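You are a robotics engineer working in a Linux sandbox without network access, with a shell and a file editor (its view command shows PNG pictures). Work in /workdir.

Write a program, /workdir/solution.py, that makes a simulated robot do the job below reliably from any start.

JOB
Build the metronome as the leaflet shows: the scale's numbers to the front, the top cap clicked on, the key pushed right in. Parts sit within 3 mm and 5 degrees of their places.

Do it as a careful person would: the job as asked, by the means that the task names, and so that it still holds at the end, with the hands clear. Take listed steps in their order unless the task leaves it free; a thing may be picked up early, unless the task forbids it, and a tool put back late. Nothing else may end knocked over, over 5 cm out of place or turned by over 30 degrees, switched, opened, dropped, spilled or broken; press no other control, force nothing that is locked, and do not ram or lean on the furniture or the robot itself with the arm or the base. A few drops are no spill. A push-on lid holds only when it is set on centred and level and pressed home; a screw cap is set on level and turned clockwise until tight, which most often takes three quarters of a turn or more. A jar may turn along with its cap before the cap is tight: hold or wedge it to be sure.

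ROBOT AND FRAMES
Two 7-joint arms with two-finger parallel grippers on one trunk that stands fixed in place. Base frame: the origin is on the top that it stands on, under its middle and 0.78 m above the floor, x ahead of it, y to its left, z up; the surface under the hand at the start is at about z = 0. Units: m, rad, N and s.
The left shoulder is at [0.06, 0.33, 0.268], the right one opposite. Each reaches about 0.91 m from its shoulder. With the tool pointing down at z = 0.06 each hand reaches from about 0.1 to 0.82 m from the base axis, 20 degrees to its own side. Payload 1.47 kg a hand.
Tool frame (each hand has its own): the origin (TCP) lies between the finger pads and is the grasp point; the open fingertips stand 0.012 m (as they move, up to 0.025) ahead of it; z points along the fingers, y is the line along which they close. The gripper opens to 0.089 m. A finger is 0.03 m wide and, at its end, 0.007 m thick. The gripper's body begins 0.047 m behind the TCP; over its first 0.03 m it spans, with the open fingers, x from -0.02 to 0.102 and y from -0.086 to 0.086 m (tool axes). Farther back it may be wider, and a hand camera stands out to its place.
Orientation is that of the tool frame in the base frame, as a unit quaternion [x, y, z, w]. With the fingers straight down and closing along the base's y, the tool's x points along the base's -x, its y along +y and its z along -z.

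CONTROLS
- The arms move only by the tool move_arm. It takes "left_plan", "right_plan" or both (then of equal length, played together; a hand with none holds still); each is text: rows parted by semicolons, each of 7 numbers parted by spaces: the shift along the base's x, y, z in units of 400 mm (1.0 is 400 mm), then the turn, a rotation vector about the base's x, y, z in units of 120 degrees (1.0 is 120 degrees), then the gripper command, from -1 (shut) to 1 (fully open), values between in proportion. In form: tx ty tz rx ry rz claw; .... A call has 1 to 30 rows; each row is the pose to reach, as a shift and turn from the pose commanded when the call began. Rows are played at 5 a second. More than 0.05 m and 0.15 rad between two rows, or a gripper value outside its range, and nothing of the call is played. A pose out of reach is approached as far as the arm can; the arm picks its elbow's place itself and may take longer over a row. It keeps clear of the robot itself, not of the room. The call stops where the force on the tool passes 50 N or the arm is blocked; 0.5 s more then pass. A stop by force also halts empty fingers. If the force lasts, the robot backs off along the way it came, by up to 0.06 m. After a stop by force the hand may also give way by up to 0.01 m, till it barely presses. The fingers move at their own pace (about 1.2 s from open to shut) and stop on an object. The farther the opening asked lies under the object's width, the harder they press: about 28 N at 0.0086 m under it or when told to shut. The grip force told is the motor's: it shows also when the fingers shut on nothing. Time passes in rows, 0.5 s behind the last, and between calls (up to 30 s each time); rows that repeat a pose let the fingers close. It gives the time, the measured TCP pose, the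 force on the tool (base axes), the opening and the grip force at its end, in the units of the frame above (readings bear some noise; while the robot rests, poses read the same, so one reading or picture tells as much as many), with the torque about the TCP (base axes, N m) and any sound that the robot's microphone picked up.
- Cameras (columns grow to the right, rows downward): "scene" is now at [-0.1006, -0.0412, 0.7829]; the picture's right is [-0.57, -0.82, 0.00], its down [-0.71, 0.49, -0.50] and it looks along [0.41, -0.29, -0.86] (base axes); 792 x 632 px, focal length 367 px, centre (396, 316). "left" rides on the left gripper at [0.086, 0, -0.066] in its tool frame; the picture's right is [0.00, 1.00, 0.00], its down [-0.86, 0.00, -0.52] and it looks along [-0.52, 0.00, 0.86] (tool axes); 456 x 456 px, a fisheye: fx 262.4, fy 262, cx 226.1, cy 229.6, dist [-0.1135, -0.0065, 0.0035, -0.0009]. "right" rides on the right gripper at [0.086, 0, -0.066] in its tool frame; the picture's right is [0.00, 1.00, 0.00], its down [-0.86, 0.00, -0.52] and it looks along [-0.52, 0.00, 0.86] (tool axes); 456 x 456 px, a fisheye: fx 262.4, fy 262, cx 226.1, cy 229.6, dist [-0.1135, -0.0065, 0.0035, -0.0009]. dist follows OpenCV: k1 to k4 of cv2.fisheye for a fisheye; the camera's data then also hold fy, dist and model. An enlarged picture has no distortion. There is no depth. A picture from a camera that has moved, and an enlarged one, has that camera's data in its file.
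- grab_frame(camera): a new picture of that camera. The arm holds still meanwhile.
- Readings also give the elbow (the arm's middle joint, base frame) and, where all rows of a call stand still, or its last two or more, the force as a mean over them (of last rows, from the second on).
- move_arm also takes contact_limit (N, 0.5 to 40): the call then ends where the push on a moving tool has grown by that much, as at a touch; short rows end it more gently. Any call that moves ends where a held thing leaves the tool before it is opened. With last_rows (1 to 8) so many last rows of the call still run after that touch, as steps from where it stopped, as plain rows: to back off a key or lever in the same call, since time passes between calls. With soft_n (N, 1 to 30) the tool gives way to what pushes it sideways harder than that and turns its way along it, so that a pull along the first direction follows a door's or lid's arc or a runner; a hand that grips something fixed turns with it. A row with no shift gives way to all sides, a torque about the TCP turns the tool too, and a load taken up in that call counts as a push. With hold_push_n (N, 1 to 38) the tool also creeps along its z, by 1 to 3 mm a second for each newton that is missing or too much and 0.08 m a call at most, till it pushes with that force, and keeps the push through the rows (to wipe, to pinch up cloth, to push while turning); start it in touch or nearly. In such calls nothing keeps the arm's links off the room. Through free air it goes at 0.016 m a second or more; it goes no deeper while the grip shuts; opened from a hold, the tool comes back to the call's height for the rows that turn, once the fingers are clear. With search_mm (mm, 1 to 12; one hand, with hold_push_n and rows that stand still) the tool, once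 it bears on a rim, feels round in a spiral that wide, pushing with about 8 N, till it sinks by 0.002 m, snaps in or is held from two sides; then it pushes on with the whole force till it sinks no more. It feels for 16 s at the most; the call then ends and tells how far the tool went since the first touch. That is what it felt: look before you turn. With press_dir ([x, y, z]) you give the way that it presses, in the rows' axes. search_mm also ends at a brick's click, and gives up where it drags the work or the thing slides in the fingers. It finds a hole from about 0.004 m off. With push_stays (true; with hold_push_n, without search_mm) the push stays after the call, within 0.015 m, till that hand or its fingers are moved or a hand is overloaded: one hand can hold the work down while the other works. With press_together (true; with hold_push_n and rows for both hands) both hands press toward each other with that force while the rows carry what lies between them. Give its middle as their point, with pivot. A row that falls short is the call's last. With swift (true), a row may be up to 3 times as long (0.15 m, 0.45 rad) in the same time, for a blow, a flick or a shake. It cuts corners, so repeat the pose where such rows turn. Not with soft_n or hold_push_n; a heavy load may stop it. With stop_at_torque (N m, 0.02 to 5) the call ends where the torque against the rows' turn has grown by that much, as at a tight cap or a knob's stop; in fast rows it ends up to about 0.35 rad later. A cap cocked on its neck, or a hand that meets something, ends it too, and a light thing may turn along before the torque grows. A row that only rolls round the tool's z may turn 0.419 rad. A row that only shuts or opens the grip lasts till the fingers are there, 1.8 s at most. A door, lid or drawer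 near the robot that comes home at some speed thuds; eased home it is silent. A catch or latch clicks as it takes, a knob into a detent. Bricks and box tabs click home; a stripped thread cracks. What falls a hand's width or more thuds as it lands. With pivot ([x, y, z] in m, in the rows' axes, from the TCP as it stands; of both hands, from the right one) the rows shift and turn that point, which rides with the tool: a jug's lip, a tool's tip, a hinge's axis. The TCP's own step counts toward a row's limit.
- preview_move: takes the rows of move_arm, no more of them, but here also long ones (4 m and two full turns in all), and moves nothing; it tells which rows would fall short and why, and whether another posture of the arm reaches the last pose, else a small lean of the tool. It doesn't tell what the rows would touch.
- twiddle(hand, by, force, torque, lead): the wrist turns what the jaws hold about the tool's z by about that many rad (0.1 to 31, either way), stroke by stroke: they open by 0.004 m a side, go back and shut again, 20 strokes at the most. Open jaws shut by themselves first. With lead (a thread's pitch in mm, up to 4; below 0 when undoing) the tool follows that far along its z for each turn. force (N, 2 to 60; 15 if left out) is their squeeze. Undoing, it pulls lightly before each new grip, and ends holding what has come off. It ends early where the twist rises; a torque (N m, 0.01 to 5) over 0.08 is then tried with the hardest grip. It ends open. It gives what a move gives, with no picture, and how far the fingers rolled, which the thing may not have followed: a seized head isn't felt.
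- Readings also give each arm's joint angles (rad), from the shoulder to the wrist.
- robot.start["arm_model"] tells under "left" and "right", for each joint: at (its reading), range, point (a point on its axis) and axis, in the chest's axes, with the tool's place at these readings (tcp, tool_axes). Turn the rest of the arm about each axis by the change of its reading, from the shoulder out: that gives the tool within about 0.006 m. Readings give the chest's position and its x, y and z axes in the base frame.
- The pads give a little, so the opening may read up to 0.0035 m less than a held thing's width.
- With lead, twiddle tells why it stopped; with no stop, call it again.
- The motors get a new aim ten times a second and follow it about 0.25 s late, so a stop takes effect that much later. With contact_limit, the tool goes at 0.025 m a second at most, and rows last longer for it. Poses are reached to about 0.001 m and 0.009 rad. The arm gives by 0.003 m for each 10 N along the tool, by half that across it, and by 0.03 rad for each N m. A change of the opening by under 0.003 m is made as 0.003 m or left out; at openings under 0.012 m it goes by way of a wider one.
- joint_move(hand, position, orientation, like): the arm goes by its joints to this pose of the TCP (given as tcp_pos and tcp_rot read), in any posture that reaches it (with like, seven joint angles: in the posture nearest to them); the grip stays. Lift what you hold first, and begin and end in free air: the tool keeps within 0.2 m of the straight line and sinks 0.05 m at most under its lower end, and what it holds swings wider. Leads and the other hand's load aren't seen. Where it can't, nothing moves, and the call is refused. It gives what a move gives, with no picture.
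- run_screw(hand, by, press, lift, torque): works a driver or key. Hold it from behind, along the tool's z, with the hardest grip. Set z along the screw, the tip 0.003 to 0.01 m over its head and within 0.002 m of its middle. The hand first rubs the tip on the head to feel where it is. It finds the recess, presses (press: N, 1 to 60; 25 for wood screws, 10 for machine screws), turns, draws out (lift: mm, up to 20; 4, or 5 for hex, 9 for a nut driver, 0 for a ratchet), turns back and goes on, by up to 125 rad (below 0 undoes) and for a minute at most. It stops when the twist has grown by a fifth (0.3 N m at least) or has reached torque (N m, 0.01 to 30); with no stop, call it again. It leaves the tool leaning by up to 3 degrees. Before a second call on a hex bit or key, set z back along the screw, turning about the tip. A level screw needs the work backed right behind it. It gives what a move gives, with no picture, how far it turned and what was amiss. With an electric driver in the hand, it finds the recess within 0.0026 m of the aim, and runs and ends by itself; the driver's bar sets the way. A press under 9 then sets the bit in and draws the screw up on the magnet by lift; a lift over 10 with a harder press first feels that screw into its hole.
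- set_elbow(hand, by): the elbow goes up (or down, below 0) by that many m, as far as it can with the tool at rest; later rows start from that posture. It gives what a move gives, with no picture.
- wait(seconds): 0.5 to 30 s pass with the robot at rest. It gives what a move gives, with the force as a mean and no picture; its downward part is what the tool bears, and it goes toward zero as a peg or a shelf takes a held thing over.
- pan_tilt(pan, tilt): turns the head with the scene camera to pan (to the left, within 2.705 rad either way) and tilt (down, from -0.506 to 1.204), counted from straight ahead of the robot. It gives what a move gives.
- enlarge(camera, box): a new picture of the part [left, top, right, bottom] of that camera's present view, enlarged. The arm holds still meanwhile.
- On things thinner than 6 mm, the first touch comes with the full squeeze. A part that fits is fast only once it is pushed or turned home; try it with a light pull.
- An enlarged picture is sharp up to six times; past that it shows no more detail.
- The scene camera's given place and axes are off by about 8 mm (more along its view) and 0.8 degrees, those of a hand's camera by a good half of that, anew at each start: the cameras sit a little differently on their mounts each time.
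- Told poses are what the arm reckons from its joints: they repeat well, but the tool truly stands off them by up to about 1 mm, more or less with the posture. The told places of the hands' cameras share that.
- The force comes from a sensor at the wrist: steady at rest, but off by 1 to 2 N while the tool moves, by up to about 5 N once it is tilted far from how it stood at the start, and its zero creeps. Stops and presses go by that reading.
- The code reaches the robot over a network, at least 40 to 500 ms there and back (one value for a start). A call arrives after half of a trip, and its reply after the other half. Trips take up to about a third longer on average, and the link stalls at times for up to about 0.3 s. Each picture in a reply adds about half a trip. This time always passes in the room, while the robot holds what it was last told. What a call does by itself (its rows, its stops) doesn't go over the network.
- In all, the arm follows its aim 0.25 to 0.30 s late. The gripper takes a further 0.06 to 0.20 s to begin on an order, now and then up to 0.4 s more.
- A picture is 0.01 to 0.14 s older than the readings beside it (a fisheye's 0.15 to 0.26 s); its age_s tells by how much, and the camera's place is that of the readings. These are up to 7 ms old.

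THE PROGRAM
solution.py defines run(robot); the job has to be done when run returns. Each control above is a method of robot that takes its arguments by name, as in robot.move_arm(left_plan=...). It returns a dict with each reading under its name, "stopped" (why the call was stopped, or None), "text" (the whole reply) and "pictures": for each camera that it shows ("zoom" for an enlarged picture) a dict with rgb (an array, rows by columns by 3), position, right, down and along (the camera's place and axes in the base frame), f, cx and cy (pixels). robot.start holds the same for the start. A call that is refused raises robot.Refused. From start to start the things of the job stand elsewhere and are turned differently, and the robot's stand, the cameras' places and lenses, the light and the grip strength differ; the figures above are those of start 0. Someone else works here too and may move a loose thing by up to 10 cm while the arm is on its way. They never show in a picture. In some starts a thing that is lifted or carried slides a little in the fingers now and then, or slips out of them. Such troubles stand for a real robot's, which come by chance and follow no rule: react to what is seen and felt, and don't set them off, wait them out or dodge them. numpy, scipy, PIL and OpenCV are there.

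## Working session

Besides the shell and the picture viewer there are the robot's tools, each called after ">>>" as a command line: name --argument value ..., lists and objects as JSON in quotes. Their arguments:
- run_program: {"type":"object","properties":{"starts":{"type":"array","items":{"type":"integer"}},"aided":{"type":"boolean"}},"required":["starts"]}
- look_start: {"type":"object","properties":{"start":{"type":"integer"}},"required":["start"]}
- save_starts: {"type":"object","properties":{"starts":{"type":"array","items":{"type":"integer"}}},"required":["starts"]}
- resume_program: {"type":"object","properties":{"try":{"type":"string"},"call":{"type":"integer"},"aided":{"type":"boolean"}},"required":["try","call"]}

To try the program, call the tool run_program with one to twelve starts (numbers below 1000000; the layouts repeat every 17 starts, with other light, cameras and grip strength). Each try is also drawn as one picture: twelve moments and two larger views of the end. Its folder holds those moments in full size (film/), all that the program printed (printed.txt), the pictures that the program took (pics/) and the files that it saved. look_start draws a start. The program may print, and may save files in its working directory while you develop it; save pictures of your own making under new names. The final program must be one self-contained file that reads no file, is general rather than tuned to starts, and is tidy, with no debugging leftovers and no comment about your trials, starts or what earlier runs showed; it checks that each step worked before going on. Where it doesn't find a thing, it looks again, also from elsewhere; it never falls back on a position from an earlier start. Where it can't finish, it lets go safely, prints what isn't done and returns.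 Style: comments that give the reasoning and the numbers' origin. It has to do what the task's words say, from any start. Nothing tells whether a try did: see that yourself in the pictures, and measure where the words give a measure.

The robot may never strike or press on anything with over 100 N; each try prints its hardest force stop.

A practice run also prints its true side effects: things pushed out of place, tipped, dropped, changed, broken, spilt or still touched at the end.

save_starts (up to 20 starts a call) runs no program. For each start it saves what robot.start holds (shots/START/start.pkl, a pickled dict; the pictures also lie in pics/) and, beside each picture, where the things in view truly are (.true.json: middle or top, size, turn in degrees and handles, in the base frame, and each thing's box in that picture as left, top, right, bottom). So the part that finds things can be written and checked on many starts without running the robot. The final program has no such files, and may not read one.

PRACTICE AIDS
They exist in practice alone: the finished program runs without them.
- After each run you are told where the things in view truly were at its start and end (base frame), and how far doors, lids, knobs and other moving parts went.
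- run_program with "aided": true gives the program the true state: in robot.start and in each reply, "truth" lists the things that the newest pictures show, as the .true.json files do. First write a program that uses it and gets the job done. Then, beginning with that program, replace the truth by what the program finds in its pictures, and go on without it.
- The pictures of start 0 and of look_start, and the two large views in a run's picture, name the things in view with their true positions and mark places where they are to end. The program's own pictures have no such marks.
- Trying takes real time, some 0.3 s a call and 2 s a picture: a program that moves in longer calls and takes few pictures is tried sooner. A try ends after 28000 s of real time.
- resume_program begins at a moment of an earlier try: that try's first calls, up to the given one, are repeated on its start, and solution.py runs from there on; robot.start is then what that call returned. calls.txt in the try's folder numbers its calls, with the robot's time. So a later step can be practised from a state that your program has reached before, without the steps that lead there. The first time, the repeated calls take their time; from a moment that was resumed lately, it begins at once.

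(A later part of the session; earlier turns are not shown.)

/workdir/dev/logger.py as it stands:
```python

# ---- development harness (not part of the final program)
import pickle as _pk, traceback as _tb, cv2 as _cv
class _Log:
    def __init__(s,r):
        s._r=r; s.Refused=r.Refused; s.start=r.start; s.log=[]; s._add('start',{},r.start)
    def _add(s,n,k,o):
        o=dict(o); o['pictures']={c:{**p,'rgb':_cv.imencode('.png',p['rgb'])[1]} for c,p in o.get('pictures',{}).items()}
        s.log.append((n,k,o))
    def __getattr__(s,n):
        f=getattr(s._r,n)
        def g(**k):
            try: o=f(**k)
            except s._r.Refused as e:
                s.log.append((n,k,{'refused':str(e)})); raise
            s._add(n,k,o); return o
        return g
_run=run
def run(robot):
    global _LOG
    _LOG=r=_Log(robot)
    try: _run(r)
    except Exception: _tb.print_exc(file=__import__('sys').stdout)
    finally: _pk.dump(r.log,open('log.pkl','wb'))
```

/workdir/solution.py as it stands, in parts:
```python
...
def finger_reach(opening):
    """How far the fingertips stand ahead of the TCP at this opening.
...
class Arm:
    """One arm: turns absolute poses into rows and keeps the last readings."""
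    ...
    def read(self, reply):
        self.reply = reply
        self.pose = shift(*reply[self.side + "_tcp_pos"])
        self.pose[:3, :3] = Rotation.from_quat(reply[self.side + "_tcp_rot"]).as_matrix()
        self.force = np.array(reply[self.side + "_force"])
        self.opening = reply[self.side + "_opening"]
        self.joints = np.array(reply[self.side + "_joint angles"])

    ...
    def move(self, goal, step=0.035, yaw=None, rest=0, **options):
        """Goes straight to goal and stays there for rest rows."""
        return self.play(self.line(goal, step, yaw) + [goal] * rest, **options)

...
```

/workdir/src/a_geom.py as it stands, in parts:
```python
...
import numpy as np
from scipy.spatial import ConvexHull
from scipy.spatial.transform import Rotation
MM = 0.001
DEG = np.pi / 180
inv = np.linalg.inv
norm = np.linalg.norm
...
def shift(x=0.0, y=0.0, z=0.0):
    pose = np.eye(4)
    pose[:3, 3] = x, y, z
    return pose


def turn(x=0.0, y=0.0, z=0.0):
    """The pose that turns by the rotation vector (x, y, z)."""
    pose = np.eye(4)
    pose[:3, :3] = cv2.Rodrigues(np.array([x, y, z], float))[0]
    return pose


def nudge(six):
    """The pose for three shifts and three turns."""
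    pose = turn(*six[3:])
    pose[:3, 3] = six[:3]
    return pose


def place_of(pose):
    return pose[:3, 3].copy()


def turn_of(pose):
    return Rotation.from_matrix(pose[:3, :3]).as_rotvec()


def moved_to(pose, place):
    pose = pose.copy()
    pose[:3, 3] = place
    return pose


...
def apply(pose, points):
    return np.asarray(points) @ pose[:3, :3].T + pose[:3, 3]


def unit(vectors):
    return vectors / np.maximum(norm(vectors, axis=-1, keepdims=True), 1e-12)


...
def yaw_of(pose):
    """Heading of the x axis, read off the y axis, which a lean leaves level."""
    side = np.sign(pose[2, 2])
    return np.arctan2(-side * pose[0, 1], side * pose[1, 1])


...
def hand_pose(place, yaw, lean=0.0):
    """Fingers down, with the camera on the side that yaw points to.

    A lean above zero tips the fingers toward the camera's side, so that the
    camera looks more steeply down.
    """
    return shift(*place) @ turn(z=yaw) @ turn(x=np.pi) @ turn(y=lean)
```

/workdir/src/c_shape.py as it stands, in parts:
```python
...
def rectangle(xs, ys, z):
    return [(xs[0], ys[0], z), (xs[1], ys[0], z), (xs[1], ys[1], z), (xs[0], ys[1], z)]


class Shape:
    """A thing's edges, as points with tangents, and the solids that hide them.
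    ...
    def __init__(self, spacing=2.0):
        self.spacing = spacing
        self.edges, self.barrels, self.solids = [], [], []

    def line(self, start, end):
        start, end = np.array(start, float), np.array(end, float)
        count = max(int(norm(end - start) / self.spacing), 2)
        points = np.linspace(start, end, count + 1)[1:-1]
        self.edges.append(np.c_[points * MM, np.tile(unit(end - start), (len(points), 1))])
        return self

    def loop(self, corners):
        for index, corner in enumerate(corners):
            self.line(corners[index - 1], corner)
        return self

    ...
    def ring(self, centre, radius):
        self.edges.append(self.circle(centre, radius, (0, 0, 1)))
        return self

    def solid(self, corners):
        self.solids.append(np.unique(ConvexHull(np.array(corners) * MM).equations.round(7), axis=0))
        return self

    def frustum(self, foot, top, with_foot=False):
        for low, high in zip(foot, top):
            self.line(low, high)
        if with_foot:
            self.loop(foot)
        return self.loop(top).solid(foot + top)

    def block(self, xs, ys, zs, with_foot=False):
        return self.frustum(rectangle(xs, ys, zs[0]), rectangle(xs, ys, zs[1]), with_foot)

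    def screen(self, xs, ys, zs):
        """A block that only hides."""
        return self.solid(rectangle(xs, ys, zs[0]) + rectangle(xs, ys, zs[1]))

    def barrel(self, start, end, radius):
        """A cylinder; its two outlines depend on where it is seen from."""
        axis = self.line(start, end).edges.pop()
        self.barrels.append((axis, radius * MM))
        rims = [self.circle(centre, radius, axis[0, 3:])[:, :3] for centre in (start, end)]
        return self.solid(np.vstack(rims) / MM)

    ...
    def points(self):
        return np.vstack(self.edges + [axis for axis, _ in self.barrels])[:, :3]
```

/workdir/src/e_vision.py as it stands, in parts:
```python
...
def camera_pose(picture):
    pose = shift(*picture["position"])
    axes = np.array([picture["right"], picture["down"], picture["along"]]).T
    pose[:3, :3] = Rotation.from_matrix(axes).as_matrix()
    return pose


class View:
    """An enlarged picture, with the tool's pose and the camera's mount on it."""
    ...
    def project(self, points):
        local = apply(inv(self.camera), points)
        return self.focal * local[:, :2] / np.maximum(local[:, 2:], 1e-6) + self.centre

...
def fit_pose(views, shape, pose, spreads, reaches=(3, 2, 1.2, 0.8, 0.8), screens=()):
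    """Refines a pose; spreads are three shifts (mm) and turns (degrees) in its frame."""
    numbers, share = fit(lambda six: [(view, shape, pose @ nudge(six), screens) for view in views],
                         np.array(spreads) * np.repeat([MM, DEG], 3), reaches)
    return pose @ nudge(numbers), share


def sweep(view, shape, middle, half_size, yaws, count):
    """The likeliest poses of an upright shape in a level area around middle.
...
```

```bash
cd /workdir; cat > src/d_parts.py <<'E'


# The kit's measures, in mm, come from calibrated close-ups of the parts. Each
# part's frame has its origin under its middle (the key's on its axis) and is
# turned as in the finished metronome: x to the back, y to the left, z up. The
# board's frame is the plinth's, on top of the mat.

def plinth_shape():
    shape = Shape(3.0).block((-59.8, 59.8), (-59.8, 59.8), (0, 13.8))
    shape.spacing = 2.0
    for y in (-1, 1):
        shape.ring((14, 16 * y, 29.6), 1.7).barrel((14, 16 * y, 14), (14, 16 * y, 28), 3)
        for x in (-1, 1):
            shape.block((39 * x, 45 * x), (39 * y, 45 * y), (14, 19))
    shape.spacing = 5.0
    for x in (-83.5, 83.5):                 # the mat's borders beside the plinth
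        shape.line((x, -110, 0), (x, 110, 0))
    return shape


def movement_shape():
    shape = Shape().block((-26, 26), (-24, 24), (0, 12))
    shape.block((-10, 6), (-24, 24), (12, 26)).block((-10, 6), (-13, 13), (26, 38))
    shape.loop(rectangle((-4.4, 0.4), (-9.5, 9.5), 38))
    shape.ring((16, -16, 12), 3.55).ring((16, 16, 12), 3.55)
    shape.ring((-18, 0, 37.7), 6.1).ring((-18, 0, 37.4), 2.65)
    return shape.barrel((-18, 0, 12), (-18, 0, 37.5), 6.1)


def scale_shape():
    return Shape().block((-2, 2), (-9, 9), (0, 150), with_foot=True)


def rod_shape():
    shape = Shape().barrel((0, 0, 2), (0, 0, 153), 2.2).barrel((0, 0, 83.2), (0, 0, 87), 5)
    shape.ring((0, 0, 87), 5).ring((0, 0, 83.2), 5)
    return shape.ring((0, 0, 154.8), 1).ring((0, 0, 2), 2.2)


def weight_shape():
    shape = Shape().barrel((0, 0, 0), (0, 0, 16), 10.5)
    return shape.ring((0, 0, 16), 10.45).ring((0, 0, 15.9), 2.9).ring((0, 0, 0), 10.45)


def case_shape():
    foot, top = rectangle((-54, 54), (-54, 54), 0), rectangle((-37.3, 11.3), (-24, 24), 184)
    shape = Shape(4.0).frustum(foot, top, with_foot=True)
    shape.loop(rectangle((-31.3, 5.3), (-18.1, 18.1), 184))
    shape.loop([(-50.8, 42.2, 36), (-50.8, -42.2, 36), (-38.1, -19.3, 176), (-38.1, 19.3, 176)])
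    return shape.loop([(-11, -49.2, 30), (3, -49.2, 30), (3, -51.4, 16), (-11, -51.4, 16)])


def cap_shape():
    shape = Shape().block((-26, 26), (-25.7, 25.7), (3.6, 10.2), with_foot=True)
    shape.screen((-17, 17), (-17, 17), (0, 3.6))
    return shape.ring((0, 0, 24.5), 8.7).barrel((0, 0, 20), (0, 0, 24.5), 8.7)


def key_shape():
    shape = Shape().block((-1.8, 1.8), (-36, -19), (-11.8, 11.8), with_foot=True)
    return shape.barrel((0, -19, 0), (0, 34, 0), 2.5).line((-1, 36, 0), (1, 36, 0))


def fittings_shape():
    """What is fixed on the board besides the plinth: the parts' holders."""
    shape = Shape().screen((35.5, 58.5), (118, 150), (0, 18))
    shape.barrel((41, 204, 0), (41, 204, 31), 11)
    for x in (-54.3, -41.7):
        for y in (-295.5, -267.5):
            shape.screen((x - 3, x + 3), (y - 3, y + 3), (0, 15))
    return shape


def surroundings_shape():
    """Where the hand may not go, in the board's frame."""
    # The leaflet leans back from just behind the board.
    shape = Shape().solid(rectangle((90, 300), (-215, 215), -8) + rectangle((90, 300), (-215, 215), 48)
                          + rectangle((280, 300), (-215, 215), 305))
    # Other gear stands behind the board, under a shelf.
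    shape.screen((125, 500), (-700, 700), (-8, 125)).screen((235, 500), (-700, 700), (-8, 800))
    # A lamp's shade hangs over the board's left end.
    return shape.barrel((131, 320, 295), (131, 320, 460), 78)


def hand_shape(opening):
    """What the gripper hides of a picture, in the tool's frame."""
    shape = Shape().screen((-30, 30), (-70, 70), (-100, -43))
    half, tip = opening / 2 / MM, finger_reach(opening) / MM
    for side in (-1, 1):
        inner = side * (half - 0.8)
        shape.screen((-16, 16), (inner, side * (half + 8)), (tip - 20, tip + 1))
        shape.screen((-16, 16), (inner, side * (half + 14)), (tip - 45, tip - 6))
        shape.screen((-16, 16), (inner, side * (half + 40)), (-50, tip - 36))
    return shape


def hand_skin(opening):
    """Points on the hand's surface, in the tool's frame, for keeping it clear."""
    half, tip = opening / 2 / MM, finger_reach(opening) / MM
    boxes = [((-26, 26), (-60, 60), (-80, -47), 7),         # body
             ((-37, 37), (-63, 63), (-150, -80), 8),
             ((-58, -33), (-18, 18), (-125, -75), 8),       # cable socket
             ((70, 103), (-17, 17), (-86, -48), 7),         # camera
             ((37, 80), (-6, 6), (-120, -75), 8),           # its bracket
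             ((-42, 42), (-42, 42), (-290, -150), 20)]      # wrist
    for side in (-1, 1):
        boxes += [((-15, 15), (side * half, side * (half + 7)), (tip - 8, tip), 4),
                  ((-15, 15), (side * half, side * (half + 12)), (tip - 36, tip - 8), 5),
                  ((-16, 16), (side * half, side * (half + 24)), (tip - 55, tip - 36), 7),
                  ((-16, 16), (side * half, side * (half + 43)), (-77, tip - 55), 7)]
    points = []
    for *spans, spacing in boxes:
        axes = [np.linspace(a, b, int(np.ceil(abs(b - a) / spacing)) + 1) for a, b in spans]
        grid = np.stack(np.meshgrid(*axes), axis=-1).reshape(-1, 3)
        points.append(grid[(grid[:, :, None] == np.array(spans)).any(axis=(1, 2))])
    return np.vstack(points) * MM


PLINTH, FITTINGS, SURROUNDINGS = plinth_shape(), fittings_shape(), surroundings_shape()
BOARD = Shape().screen((-87.5, 87.5), (-350, 350), (-50, 0))
BOARD_TOP = 8 * MM


class Grip:
    """A way to hold a part: the tool's pose in its frame, and the width there.

    tips is where the middle of the fingertips is then, in mm.
    """

    def __init__(self, tips, width, yaw, lean=0):
        self.width = width * MM
        self.pose = (hand_pose(np.array(tips) * MM, yaw * DEG, lean * DEG)
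                     @ shift(z=-finger_reach(self.width)))


class Part:
    """One part of the kit and what is known of where it is.

    seat is its place in the frame of base, the thing that it goes on; turns is
    how often it looks the same in a whole turn, 0 if it is round.
    """

    def __init__(self, name, shape, base, seat, turns, grips):
        self.name, self.shape, self.base = name, shape, base
        self.seat = shift(*np.array(seat) * MM)
        self.turns, self.grips = turns, grips
        self.pose = None
        self.fitted = False
E
python3 - <<'E'
import re
p='/workdir/src/c_shape.py'; s=open(p).read()
s=s.replace("self.edges, self.barrels, self.solids = [], [], []","self.edges, self.barrels, self.solids, self.corners = [], [], [], np.zeros((0, 3))")
s=s.replace("""        self.solids.append(np.unique(ConvexHull(np.array(corners) * MM).equations.round(7), axis=0))
""","""        corners = np.array(corners) * MM
        self.corners = np.vstack([self.corners, corners])
        self.solids.append(np.unique(ConvexHull(corners).equations.round(7), axis=0))
""")
s=s.replace("""        return np.vstack(self.edges + [axis for axis, _ in self.barrels])[:, :3]
""","""        edges = self.edges + [axis for axis, _ in self.barrels]
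        return np.vstack([self.corners] + [edge[:, :3] for edge in edges])

    def gap(self, points):
        \"\"\"How far the nearest of the points is from the shape, at the least.\"\"\"
        return min((planes[:, :3] @ points.T + planes[:, 3:]).max(axis=0).min()
                   for planes in self.solids)
""")
open(p,'w').write(s)
E
cat > src/f_camera.py <<'E'


class Camera:
    """The camera on a hand."""

    def __init__(self, robot, arm):
        self.robot, self.arm = robot, arm
        self.lens = robot.start["pictures"][arm.side]
        self.told_mount = inv(arm.pose) @ camera_pose(self.lens)
        self.mount = self.told_mount

    def look(self, points, margin=0.0):
        """An enlarged picture that holds the points, with a margin round them."""
        lens = self.lens
        local = apply(inv(self.arm.pose @ self.mount), points)
        angle = np.minimum(np.arccos(unit(local)[:, 2]), 1.1)
        radius = angle * np.polyval([*lens["dist"][::-1], 1], angle ** 2)
        pixels = lens["f"] * radius[:, None] * unit(local[:, :2]) + (lens["cx"], lens["cy"])
        size = np.array(lens["rgb"].shape[1::-1])
        extra = lens["f"] * margin / norm(local, axis=1).mean()
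        low, high = pixels.min(axis=0) - extra, pixels.max(axis=0) + extra
        # No smaller than a sixth, past which nothing is gained, and off the fisheye's rim.
        middle = np.clip((low + high) / 2, size / 7, size * 6 / 7)
        low = np.maximum(np.minimum(low, middle - size / 12), size / 20)
        high = np.minimum(np.maximum(high, middle + size / 12), size * 19 / 20)
        box = [int(round(number)) for number in (*low, *high)]
        picture = self.robot.enlarge(camera=self.arm.side, box=box)["pictures"]["zoom"]
        # The picture's data give the tool's pose more finely than the readings do.
        tool = camera_pose(picture) @ inv(self.told_mount)
        return View(picture, tool, self.mount, self.arm.opening)

    def calibrate(self, sightings, points):
        """Finds the mount with which all sightings of one fixed thing agree.

        Each sighting is a view and the pose at which it showed the thing.
        Returns the thing's true pose and the worst view's miss in pixels.
        """
        targets = [view.project(apply(pose, points)) for view, pose in sightings]
        first, mount = sightings[0][1], self.mount
        level = shift(first[0, 3], first[1, 3], BOARD_TOP) @ turn(z=yaw_of(first))
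        # The mount's stated error; the thing is level on the board as far as the arm is true.
        spreads = np.array([4 * MM] * 3 + [0.5 * DEG] * 3 + [20 * MM, 20 * MM, 0.4 * MM]
                           + [0.15 * DEG, 0.15 * DEG, 3 * DEG])

        def misses(scaled):
            numbers, parts = scaled * spreads, []
            for (view, _), target in zip(sightings, targets):
                view.mount = self.mount = mount @ nudge(numbers[:6])
                parts.append(view.project(apply(level @ nudge(numbers[6:]), points)) - target)
            return np.array(parts)

        scaled = least_squares(lambda scaled: np.r_[misses(scaled).ravel(), scaled],
                               np.zeros(12), loss="soft_l1").x
        return level @ nudge((scaled * spreads)[6:]), norm(misses(scaled), axis=2).mean(axis=1).max()
E
sed -i 's/^from scipy.spatial import ConvexHull/from scipy.optimize import least_squares\nfrom scipy.spatial import ConvexHull/' src/a_geom.py
cat > dev/e6.py <<'E'
def run(robot):
    np.set_printoptions(precision=2,suppress=True,linewidth=150)
    a=Arm(robot,'right'); l=Arm(robot,'left'); cam=Camera(robot,a)
    def go(a,p,yaw,lean=0,**k):
        s=a.move(hand_pose(p,yaw*DEG,lean*DEG),yaw=yaw*DEG,**k)
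        if s: print('STOP',s,p)
    l.move(moved_to(l.aim,[0.24,l.aim[1,3],0.46])); l.move(moved_to(l.aim,[0.28,0.5,0.46]))
    go(a,[0.2,-0.65,0.33],-130); go(a,[0.29,-0.33,0.33],-90,20,rest=2)
    v=cam.look([[0.1,-0.58,0],[0.45,-0.08,0]])
    c=[fit_pose([v],PLINTH,T,[5,5,5,.5,.5,2]) for T in sweep(v,PLINTH,np.array([.28,-.33,.008]),(.12,.2),np.arange(-20,21,4)*DEG,3)]
    B,s=max(c,key=lambda c:c[1]); S=[(v,B)]; sh=[c[1] for c in c]
    for yaw,lean in[(-150,0),(-60,-10),(30,0),(110,20),(90,-10)]:
        T=hand_pose([0,0,0],yaw*DEG,lean*DEG); p=np.r_[B[:2,3],0.25]-0.1*T[:3,2]*[1,1,0]
        go(a,p,yaw,lean,rest=2)
        v=cam.look(apply(B,PLINTH.corners),0.03)
        c=[fit_pose([v],PLINTH,T,[5,5,5,.5,.5,2]) for T in sweep(v,PLINTH,place_of(B),(.03,.03),[yaw_of(B)],3)]
        T,s=max(c,key=lambda c:c[1]); S.append((v,T)); sh.append(s)
    B,m=cam.calibrate(S,np.array(rectangle((-60,60),(-60,60),14))*MM)
    print(np.array(sh),'miss %.2f'%m,place_of(B)*1000,turn_of(B)*1000,(place_of(cam.mount)-place_of(cam.told_mount))*1000,turn_of(cam.mount@inv(cam.told_mount))*1000)
    np.save('cal.npy',np.array([B,cam.mount,cam.told_mount]))
    go(a,apply(B,[-0.02,0.2,0.26]),-90,15,rest=2); cam.look(apply(B,[[-.13,.06,0],[.13,.38,0]]))
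    cam.look(apply(B,[[.047,.134,0],[.047,.134,.15],[.04,.2,.16]]),0.02)
    go(a,apply(B,[-0.0,0.17,0.22]),-165,-5,rest=2); cam.look(apply(B,[[.047,.134,0],[.047,.134,.15],[.04,.2,.16]]),0.02)
    go(a,apply(B,[-0.0,0.1,0.3]),-165,0);go(a,apply(B,[0.0,-0.2,0.3]),-90,15,rest=2); cam.look(apply(B,[[-.15,-.02,0],[.15,-.4,0]]))
    o=robot.preview_move(right_plan='0 0.3 0 0 0 0 1; -0.2 0.45 -0.7 0 0 0 1'); 
    if robot.start['right_tcp_pos'][2]<0.267 and robot.start['left_tcp_pos'][0]>.39: print(o)
E
cat src/[a-f]_*.py dev/e6.py dev/logger.py > solution.py
```

```text
(no output)
```

>>> run_program --starts '[0,5,14]'

```text
start 0: the program ran to its end; ended at 45 s after 25 calls; force stops 0; side effects: none; picture: runs/008_start0/film.png
truly, at the start (base frame, m): clockwork movement middle [0.211, -0.015, 0.028], turned 26.0 degrees; tempo scale middle [0.309, -0.175, 0.083], turned -90.0 degrees; pendulum rod middle [0.302, -0.103, 0.086], turned -90.0 degrees; sliding weight middle [0.221, -0.147, 0.016], turned 131.0 degrees; pyramid case middle [0.233, -0.477, 0.1], turned -25.0 degrees; winding key middle [0.211, -0.601, 0.022], turned -90.0 degrees; top cap middle [0.31, -0.601, 0.022], turned 94.0 degrees; battery tester middle [0.592, 0.07, 0.563], turned 7.0 degrees; mug middle [0.588, -0.119, 0.588], turned -95.0 degrees; desk calculator seven button middle [0.541, -0.261, 0.561], slid to -0.0 (shut 0.0, open 0.003); desk calculator eight button middle [0.566, -0.258, 0.561], slid to -0.0 (shut 0.0, open 0.003); desk calculator four button middle [0.544, -0.287, 0.561], slid to -0.0 (shut 0.0, open 0.003); silver bangle middle [0.28, -0.82, 0.006], turned 0.0 degrees; desk calculator middle [0.582, -0.275, 0.549], turned 7.0 degrees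; bench lamp middle [0.501, 0.01, 0.228], turned -90.0 degrees; ultrasonic cleaner start button middle [0.407, -0.72, 0.048], slid to -0.0 (shut 0.0, open 0.003)
truly, at the end (base frame, m): clockwork movement middle [0.211, -0.015, 0.028], turned 26.0 degrees; tempo scale middle [0.309, -0.175, 0.083], turned -90.0 degrees; pendulum rod middle [0.302, -0.103, 0.086], turned -90.0 degrees; sliding weight middle [0.221, -0.147, 0.016], turned 131.0 degrees; pyramid case middle [0.233, -0.477, 0.1], turned -25.0 degrees; winding key middle [0.211, -0.601, 0.022], turned -90.0 degrees; top cap middle [0.31, -0.601, 0.022], turned 94.0 degrees; leaflet middle [0.45, -0.31, 0.154], turned -90.0 degrees; ultrasonic cleaner lid middle [0.497, -0.66, 0.124], turned to -0.0 degrees (shut 0.0, open 100.0); metronome plinth middle [0.259, -0.31, 0.023], turned -90.0 degrees; ultrasonic cleaner start button middle [0.407, -0.72, 0.048], slid to -0.0 (shut 0.0, open 0.003); project board middle [0.259, -0.31, 0.019], turned -90.0 degrees; ultrasonic cleaner middle [0.478, -0.66, 0.06], turned -90.0 degrees; silver bangle middle [0.28, -0.82, 0.006], turned 0.0 degrees; pencil cup middle [0.6, -0.52, 0.048], turned 0.0 degrees; desk calculator four button middle [0.544, -0.287, 0.561], slid to -0.0 (shut 0.0, open 0.003)
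truly, parts that move: desk calculator seven button slides from 0 (shut) to 3 (open) mm: -0 at the start, -0 to -0 on the way, -0 at the end; desk calculator eight button slides from 0 (shut) to 3 (open) mm: -0 at the start, -0 to -0 on the way, -0 at the end; desk calculator four button slides from 0 (shut) to 3 (open) mm: -0 at the start, -0 to -0 on the way, -0 at the end; ultrasonic cleaner start button slides from 0 (shut) to 3 (open) mm: -0 at the start, -0 to -0 on the way, -0 at the end; ultrasonic cleaner lid turns from 0 (shut) to 100 (open) degrees: -0 at the start, -0 to -0 on the way, -0 at the end; bench lamp switch slides from 0 (shut) to 2 (open) mm: -0 at the start, -0 to -0 on the way, -0 at the end
[0.69 0.49 0.44 0.77 0.71 0.75 0.68 0.71] miss 1.54 [ 258.77 -311.02    8.44] [-0.13  0.21  0.56] [3.21 2.12 0.41] [-9.19  1.42 -3.72]
{'stopped': None, 'text': "right hand would fall short: row 2 (row 2: the arm would meet the robot's body; short by 0.127 m and 0.0 rad; no clear posture reaches the last pose from here)", 'right hand would fall short': "row 2 (row 2: the arm would meet the robot's body; short by 0.127 m and 0.0 rad; no clear posture reaches the last pose from here)", 'pictures': {}}

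start 5: the program ran to its end; ended at 54 s after 25 calls; force stops 0; side effects: none; picture: runs/008_start5/film.png
truly, at the start (base frame, m): clockwork movement middle [0.261, -0.143, 0.028], turned -140.0 degrees; tempo scale middle [0.309, -0.275, 0.083], turned -90.0 degrees; pendulum rod middle [0.302, -0.203, 0.086], turned -90.0 degrees; sliding weight middle [0.205, -0.295, 0.016], turned 172.0 degrees; pyramid case middle [0.207, -0.569, 0.1], turned 20.0 degrees; winding key middle [0.211, -0.701, 0.022], turned -90.0 degrees; top cap middle [0.315, -0.69, 0.022], turned 83.0 degrees; mug middle [0.588, -0.219, 0.588], turned -95.0 degrees; silver bangle middle [0.28, -0.92, 0.006], turned 0.0 degrees; desk calculator seven button middle [0.538, -0.363, 0.561], slid to -0.0 (shut 0.0, open 0.003); bench lamp middle [0.501, -0.09, 0.228], turned -90.0 degrees; ultrasonic cleaner start button middle [0.407, -0.82, 0.048], slid to -0.0 (shut 0.0, open 0.003); desk calculator eight button middle [0.564, -0.361, 0.561], slid to -0.0 (shut 0.0, open 0.003); desk calculator four button middle [0.54, -0.389, 0.561], slid to -0.0 (shut 0.0, open 0.003); desk calculator nine button middle [0.59, -0.359, 0.561], slid to -0.0 (shut 0.0, open 0.003); running medal middle [0.36, -0.93, 0.003], turned 0.0 degrees
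truly, at the end (base frame, m): clockwork movement middle [0.261, -0.143, 0.028], turned -140.0 degrees; tempo scale middle [0.309, -0.275, 0.083], turned -90.0 degrees; pendulum rod middle [0.302, -0.203, 0.086], turned -90.0 degrees; sliding weight middle [0.205, -0.295, 0.016], turned 172.0 degrees; pyramid case middle [0.207, -0.569, 0.1], turned 20.0 degrees; winding key middle [0.211, -0.701, 0.022], turned -90.0 degrees; top cap middle [0.315, -0.69, 0.022], turned 83.0 degrees; leaflet middle [0.45, -0.41, 0.154], turned -90.0 degrees; ultrasonic cleaner lid middle [0.497, -0.76, 0.124], turned to -0.0 degrees (shut 0.0, open 100.0); metronome plinth middle [0.259, -0.41, 0.023], turned -90.0 degrees; project board middle [0.259, -0.41, 0.019], turned -90.0 degrees; ultrasonic cleaner start button middle [0.407, -0.82, 0.048], slid to -0.0 (shut 0.0, open 0.003); ultrasonic cleaner middle [0.478, -0.76, 0.06], turned -90.0 degrees; rechargeable battery middle [0.558, -0.521, 0.547], turned -125.0 degrees; buttons jar middle [0.55, -0.66, 0.584], turned -143.0 degrees; desk calculator clear button middle [0.545, -0.441, 0.561], slid to -0.0 (shut 0.0, open 0.003)
truly, parts that move: desk calculator seven button slides from 0 (shut) to 3 (open) mm: -0 at the start, -0 to -0 on the way, -0 at the end; ultrasonic cleaner start button slides from 0 (shut) to 3 (open) mm: -0 at the start, -0 to -0 on the way, -0 at the end; desk calculator eight button slides from 0 (shut) to 3 (open) mm: -0 at the start, -0 to -0 on the way, -0 at the end; desk calculator four button slides from 0 (shut) to 3 (open) mm: -0 at the start, -0 to -0 on the way, -0 at the end; desk calculator nine button slides from 0 (shut) to 3 (open) mm: -0 at the start, -0 to -0 on the way, -0 at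 the end; ultrasonic cleaner lid turns from 0 (shut) to 100 (open) degrees: -0 at the start, -0 to -0 on the way, -0 at the end; desk calculator one button slides from 0 (shut) to 3 (open) mm: -0 at the start, -0 to -0 on the way, -0 at the end; desk calculator clear button slides from 0 (shut) to 3 (open) mm: -0 at the start, -0 to -0 on the way, -0 at the end
[0.74 0.46 0.43 0.77 0.71 0.76 0.78 0.76] miss 1.18 [ 259.54 -407.6     8.27] [0.54 0.61 8.48] [-1.37 -1.48  3.43] [-0.72 -5.79 -5.84]

start 14: the program ran to its end; ended at 46 s after 25 calls; force stops 0; side effects: none; picture: runs/008_start14/film.png
truly, at the start (base frame, m): clockwork movement middle [0.258, -0.187, 0.028], turned -6.0 degrees; tempo scale middle [0.309, -0.175, 0.083], turned -90.0 degrees; pendulum rod middle [0.302, -0.103, 0.086], turned -90.0 degrees; sliding weight middle [0.26, -0.127, 0.016], turned -98.0 degrees; pyramid case middle [0.222, -0.452, 0.1], turned 78.0 degrees; winding key middle [0.211, -0.601, 0.022], turned -90.0 degrees; top cap middle [0.286, -0.592, 0.022], turned -72.0 degrees; mug middle [0.588, -0.119, 0.588], turned -95.0 degrees; silver bangle middle [0.28, -0.82, 0.006], turned 0.0 degrees; desk calculator seven button middle [0.542, -0.258, 0.561], slid to -0.0 (shut 0.0, open 0.003); desk calculator eight button middle [0.568, -0.256, 0.561], slid to -0.0 (shut 0.0, open 0.003); desk calculator four button middle [0.544, -0.284, 0.561], slid to -0.0 (shut 0.0, open 0.003); desk calculator nine button middle [0.594, -0.254, 0.561], slid to -0.0 (shut 0.0, open 0.003); desk calculator middle [0.582, -0.273, 0.549], turned 4.0 degrees; desk calculator five button middle [0.57, -0.282, 0.561], slid to -0.0 (shut 0.0, open 0.003);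 desk calculator one button middle [0.546, -0.31, 0.561], slid to -0.0 (shut 0.0, open 0.003)
truly, at the end (base frame, m): clockwork movement middle [0.258, -0.187, 0.028], turned -6.0 degrees; tempo scale middle [0.309, -0.175, 0.083], turned -90.0 degrees; pendulum rod middle [0.302, -0.103, 0.086], turned -90.0 degrees; sliding weight middle [0.26, -0.127, 0.016], turned -98.0 degrees; pyramid case middle [0.222, -0.452, 0.1], turned 78.0 degrees; winding key middle [0.211, -0.601, 0.022], turned -90.0 degrees; top cap middle [0.286, -0.592, 0.022], turned -72.0 degrees; leaflet middle [0.45, -0.31, 0.154], turned -90.0 degrees; ultrasonic cleaner lid middle [0.497, -0.66, 0.124], turned to -0.0 degrees (shut 0.0, open 100.0); metronome plinth middle [0.259, -0.31, 0.023], turned -90.0 degrees; project board middle [0.259, -0.31, 0.019], turned -90.0 degrees; ultrasonic cleaner start button middle [0.407, -0.72, 0.048], slid to -0.0 (shut 0.0, open 0.003); ultrasonic cleaner middle [0.478, -0.66, 0.06], turned -90.0 degrees; rechargeable battery middle [0.567, -0.439, 0.547], turned -114.0 degrees; desk calculator clear button middle [0.547, -0.336, 0.561], slid to -0.0 (shut 0.0, open 0.003); desk calculator one button middle [0.546, -0.31, 0.561], slid to -0.0 (shut 0.0, open 0.003)
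truly, parts that move: desk calculator seven button slides from 0 (shut) to 3 (open) mm: -0 at the start, -0 to -0 on the way, -0 at the end; desk calculator eight button slides from 0 (shut) to 3 (open) mm: -0 at the start, -0 to -0 on the way, -0 at the end; desk calculator four button slides from 0 (shut) to 3 (open) mm: -0 at the start, -0 to -0 on the way, -0 at the end; desk calculator nine button slides from 0 (shut) to 3 (open) mm: -0 at the start, -0 to -0 on the way, -0 at the end; desk calculator five button slides from 0 (shut) to 3 (open) mm: -0 at the start, -0 to -0 on the way, -0 at the end; desk calculator one button slides from 0 (shut) to 3 (open) mm: -0 at the start, -0 to -0 on the way, -0 at the end; ultrasonic cleaner start button slides from 0 (shut) to 3 (open) mm: -0 at the start, -0 to -0 on the way, -0 at the end; ultrasonic cleaner lid turns from 0 (shut) to 100 (open) degrees: -0 at the start, -0 to -0 on the way, -0 at the end
[0.67 0.38 0.36 0.75 0.73 0.76 0.68 0.67] miss 0.78 [ 259.52 -309.85    8.38] [ 0.1   0.19 -3.22] [ 6.43 -1.26 -6.3 ] [1.73 4.82 3.35]
```

```bash
cd /workdir && ls . src dev runs | head -100 && cat src/a_geom.py src/b_arm.py
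```

```text
.:
dev
pics
runs
shots
solution.py
src
start0

dev:
base.py
e1.py
e2.py
e3.py
e4.py
e5.py
e6.py
lab.py
logger.py
m0.npy
mont.py
off.py

runs:
002_start1
003_start0
004_start0
005_start0
006_start0
007_start0
008_start0
008_start14
008_start5

src:
a_geom.py
b_arm.py
c_shape.py
d_parts.py
e_vision.py
f_camera.py
"""Builds the metronome in the leaflet's order with the right arm.

Every part is described by its edges. The hand camera is first calibrated on
the plinth; after that a part is found by fitting its edges to pictures, is
looked at again in the fingers, and is steered onto its seat by what one and
the same picture shows of both. It is lowered under a force limit, and its
place is measured once more after the hand has let go.

Poses are 4 x 4 matrices in the base frame; units are m, rad and N.
"""
import cv2
import numpy as np
from scipy.optimize import least_squares
from scipy.spatial import ConvexHull
from scipy.spatial.transform import Rotation

MM = 0.001
DEG = np.pi / 180
inv = np.linalg.inv
norm = np.linalg.norm


class Trouble(Exception):
    """A step did not go as it should; it may be tried again."""


# ------------------------------------------------------------------ geometry

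def shift(x=0.0, y=0.0, z=0.0):
    pose = np.eye(4)
    pose[:3, 3] = x, y, z
    return pose


def turn(x=0.0, y=0.0, z=0.0):
    """The pose that turns by the rotation vector (x, y, z)."""
    pose = np.eye(4)
    pose[:3, :3] = cv2.Rodrigues(np.array([x, y, z], float))[0]
    return pose


def nudge(six):
    """The pose for three shifts and three turns."""
    pose = turn(*six[3:])
    pose[:3, 3] = six[:3]
    return pose


def place_of(pose):
    return pose[:3, 3].copy()


def turn_of(pose):
    return Rotation.from_matrix(pose[:3, :3]).as_rotvec()


def moved_to(pose, place):
    pose = pose.copy()
    pose[:3, 3] = place
    return pose


def at_height(pose, z):
    return moved_to(pose, (pose[0, 3], pose[1, 3], z))


def apply(pose, points):
    return np.asarray(points) @ pose[:3, :3].T + pose[:3, 3]


def unit(vectors):
    return vectors / np.maximum(norm(vectors, axis=-1, keepdims=True), 1e-12)


def wrap(angle, period=2 * np.pi, middle=0.0):
    """The angle, changed by whole periods to lie nearest to middle."""
    return (angle - middle + period / 2) % period - period / 2 + middle


def yaw_of(pose):
    """Heading of the x axis, read off the y axis, which a lean leaves level."""
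    side = np.sign(pose[2, 2])
    return np.arctan2(-side * pose[0, 1], side * pose[1, 1])


def tilt_of(pose):
    return np.arccos(np.clip(pose[2, 2], -1, 1))


def hand_pose(place, yaw, lean=0.0):
    """Fingers down, with the camera on the side that yaw points to.

    A lean above zero tips the fingers toward the camera's side, so that the
    camera looks more steeply down.
    """
    return shift(*place) @ turn(z=yaw) @ turn(x=np.pi) @ turn(y=lean)


# ----------------------------------------------------------------------- arm

FULL_OPENING = 0.089
ROW_SHIFT, ROW_TURN = 0.4, 120 * DEG        # the units of a row


def finger_reach(opening):
    """How far the fingertips stand ahead of the TCP at this opening.

    The fingers swing on 55 mm links, which stand straight at an opening of
    18 mm: that gives the stated 12 mm when open and 25 mm at the most.
    """
    return np.sqrt(0.055 ** 2 - (opening / 2 - 0.009) ** 2) - 0.030


class Arm:
    """One arm: turns absolute poses into rows and keeps the last readings."""

    def __init__(self, robot, side):
        self.robot, self.side = robot, side
        self.model = robot.start["arm_model"][side]
        self.read(robot.start)
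        self.aim = self.pose
        self.claw = 1.0

    def read(self, reply):
        self.reply = reply
        self.pose = shift(*reply[self.side + "_tcp_pos"])
        self.pose[:3, :3] = Rotation.from_quat(reply[self.side + "_tcp_rot"]).as_matrix()
        self.force = np.array(reply[self.side + "_force"])
        self.opening = reply[self.side + "_opening"]
        self.joints = np.array(reply[self.side + "_joint angles"])

    def wound_yaw(self):
        """The hand's yaw, counted on past a half turn as the wrist is wound.

        With the last joint at zero the camera faces away from the shoulder.
        """
        outward = place_of(self.pose) - self.model["point"][0]
        middle = np.arctan2(outward[1], outward[0]) + self.model["axis"][6][2] * self.joints[6]
        return wrap(yaw_of(self.aim), middle=middle)

    def play(self, poses, **options):
        """Plays the poses as rows. Returns why they stopped, or None."""
        poses = list(poses)
        while poses:
            rows, last = [], None
            while poses and len(rows) < 30:
                spin = turn_of(poses[0] @ inv(self.aim))
                if norm(spin) > 2.9:        # a rotation vector flips at a half turn
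                    break
                last = poses.pop(0)
                step = place_of(last) - place_of(self.aim)
                row = [*step / ROW_SHIFT, *spin / ROW_TURN, self.claw]
                rows.append(" ".join("%.6f" % number for number in row))
            self.read(self.robot.move_arm(**{self.side + "_plan": "; ".join(rows)}, **options))
            # Twice the stated accuracy plus the arm's give under the present force.
            slack = 2 * MM + 0.3 * MM * norm(self.force)
            short = (norm(place_of(last) - place_of(self.pose)) > slack
                     or norm(turn_of(last @ inv(self.pose))) > 0.04)
            if self.reply["stopped"] or short:
                self.aim = self.pose
                return self.reply["stopped"] or "fell short"
            self.aim = last
        return None

    def line(self, goal, step=0.035, yaw=None):
        """Rows from the aim to goal. yaw tells which way round the wrist goes."""
        start = self.aim
        swing = wrap(yaw_of(goal) - yaw_of(start),
                     middle=0.0 if yaw is None else yaw - self.wound_yaw())
        tip = turn_of(inv(turn(z=swing) @ start) @ goal)
        way = place_of(goal) - place_of(start)
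        count = int(np.ceil(max(norm(way) / step, (abs(swing) + norm(tip)) / 0.14, 1)))
        return [moved_to(turn(z=swing * part) @ start @ turn(*tip * part),
                         place_of(start) + way * part)
                for part in np.arange(1, count + 1) / count]

    def move(self, goal, step=0.035, yaw=None, rest=0, **options):
        """Goes straight to goal and stays there for rest rows."""
        return self.play(self.line(goal, step, yaw) + [goal] * rest, **options)

    def set_opening(self, opening):
        """Sets the opening that the next rows ask for."""
        self.claw = float(np.clip(2 * opening / FULL_OPENING - 1, -1, 1))

    def grip(self, opening):
        self.set_opening(opening)
        return self.play([self.aim] * 3)
```

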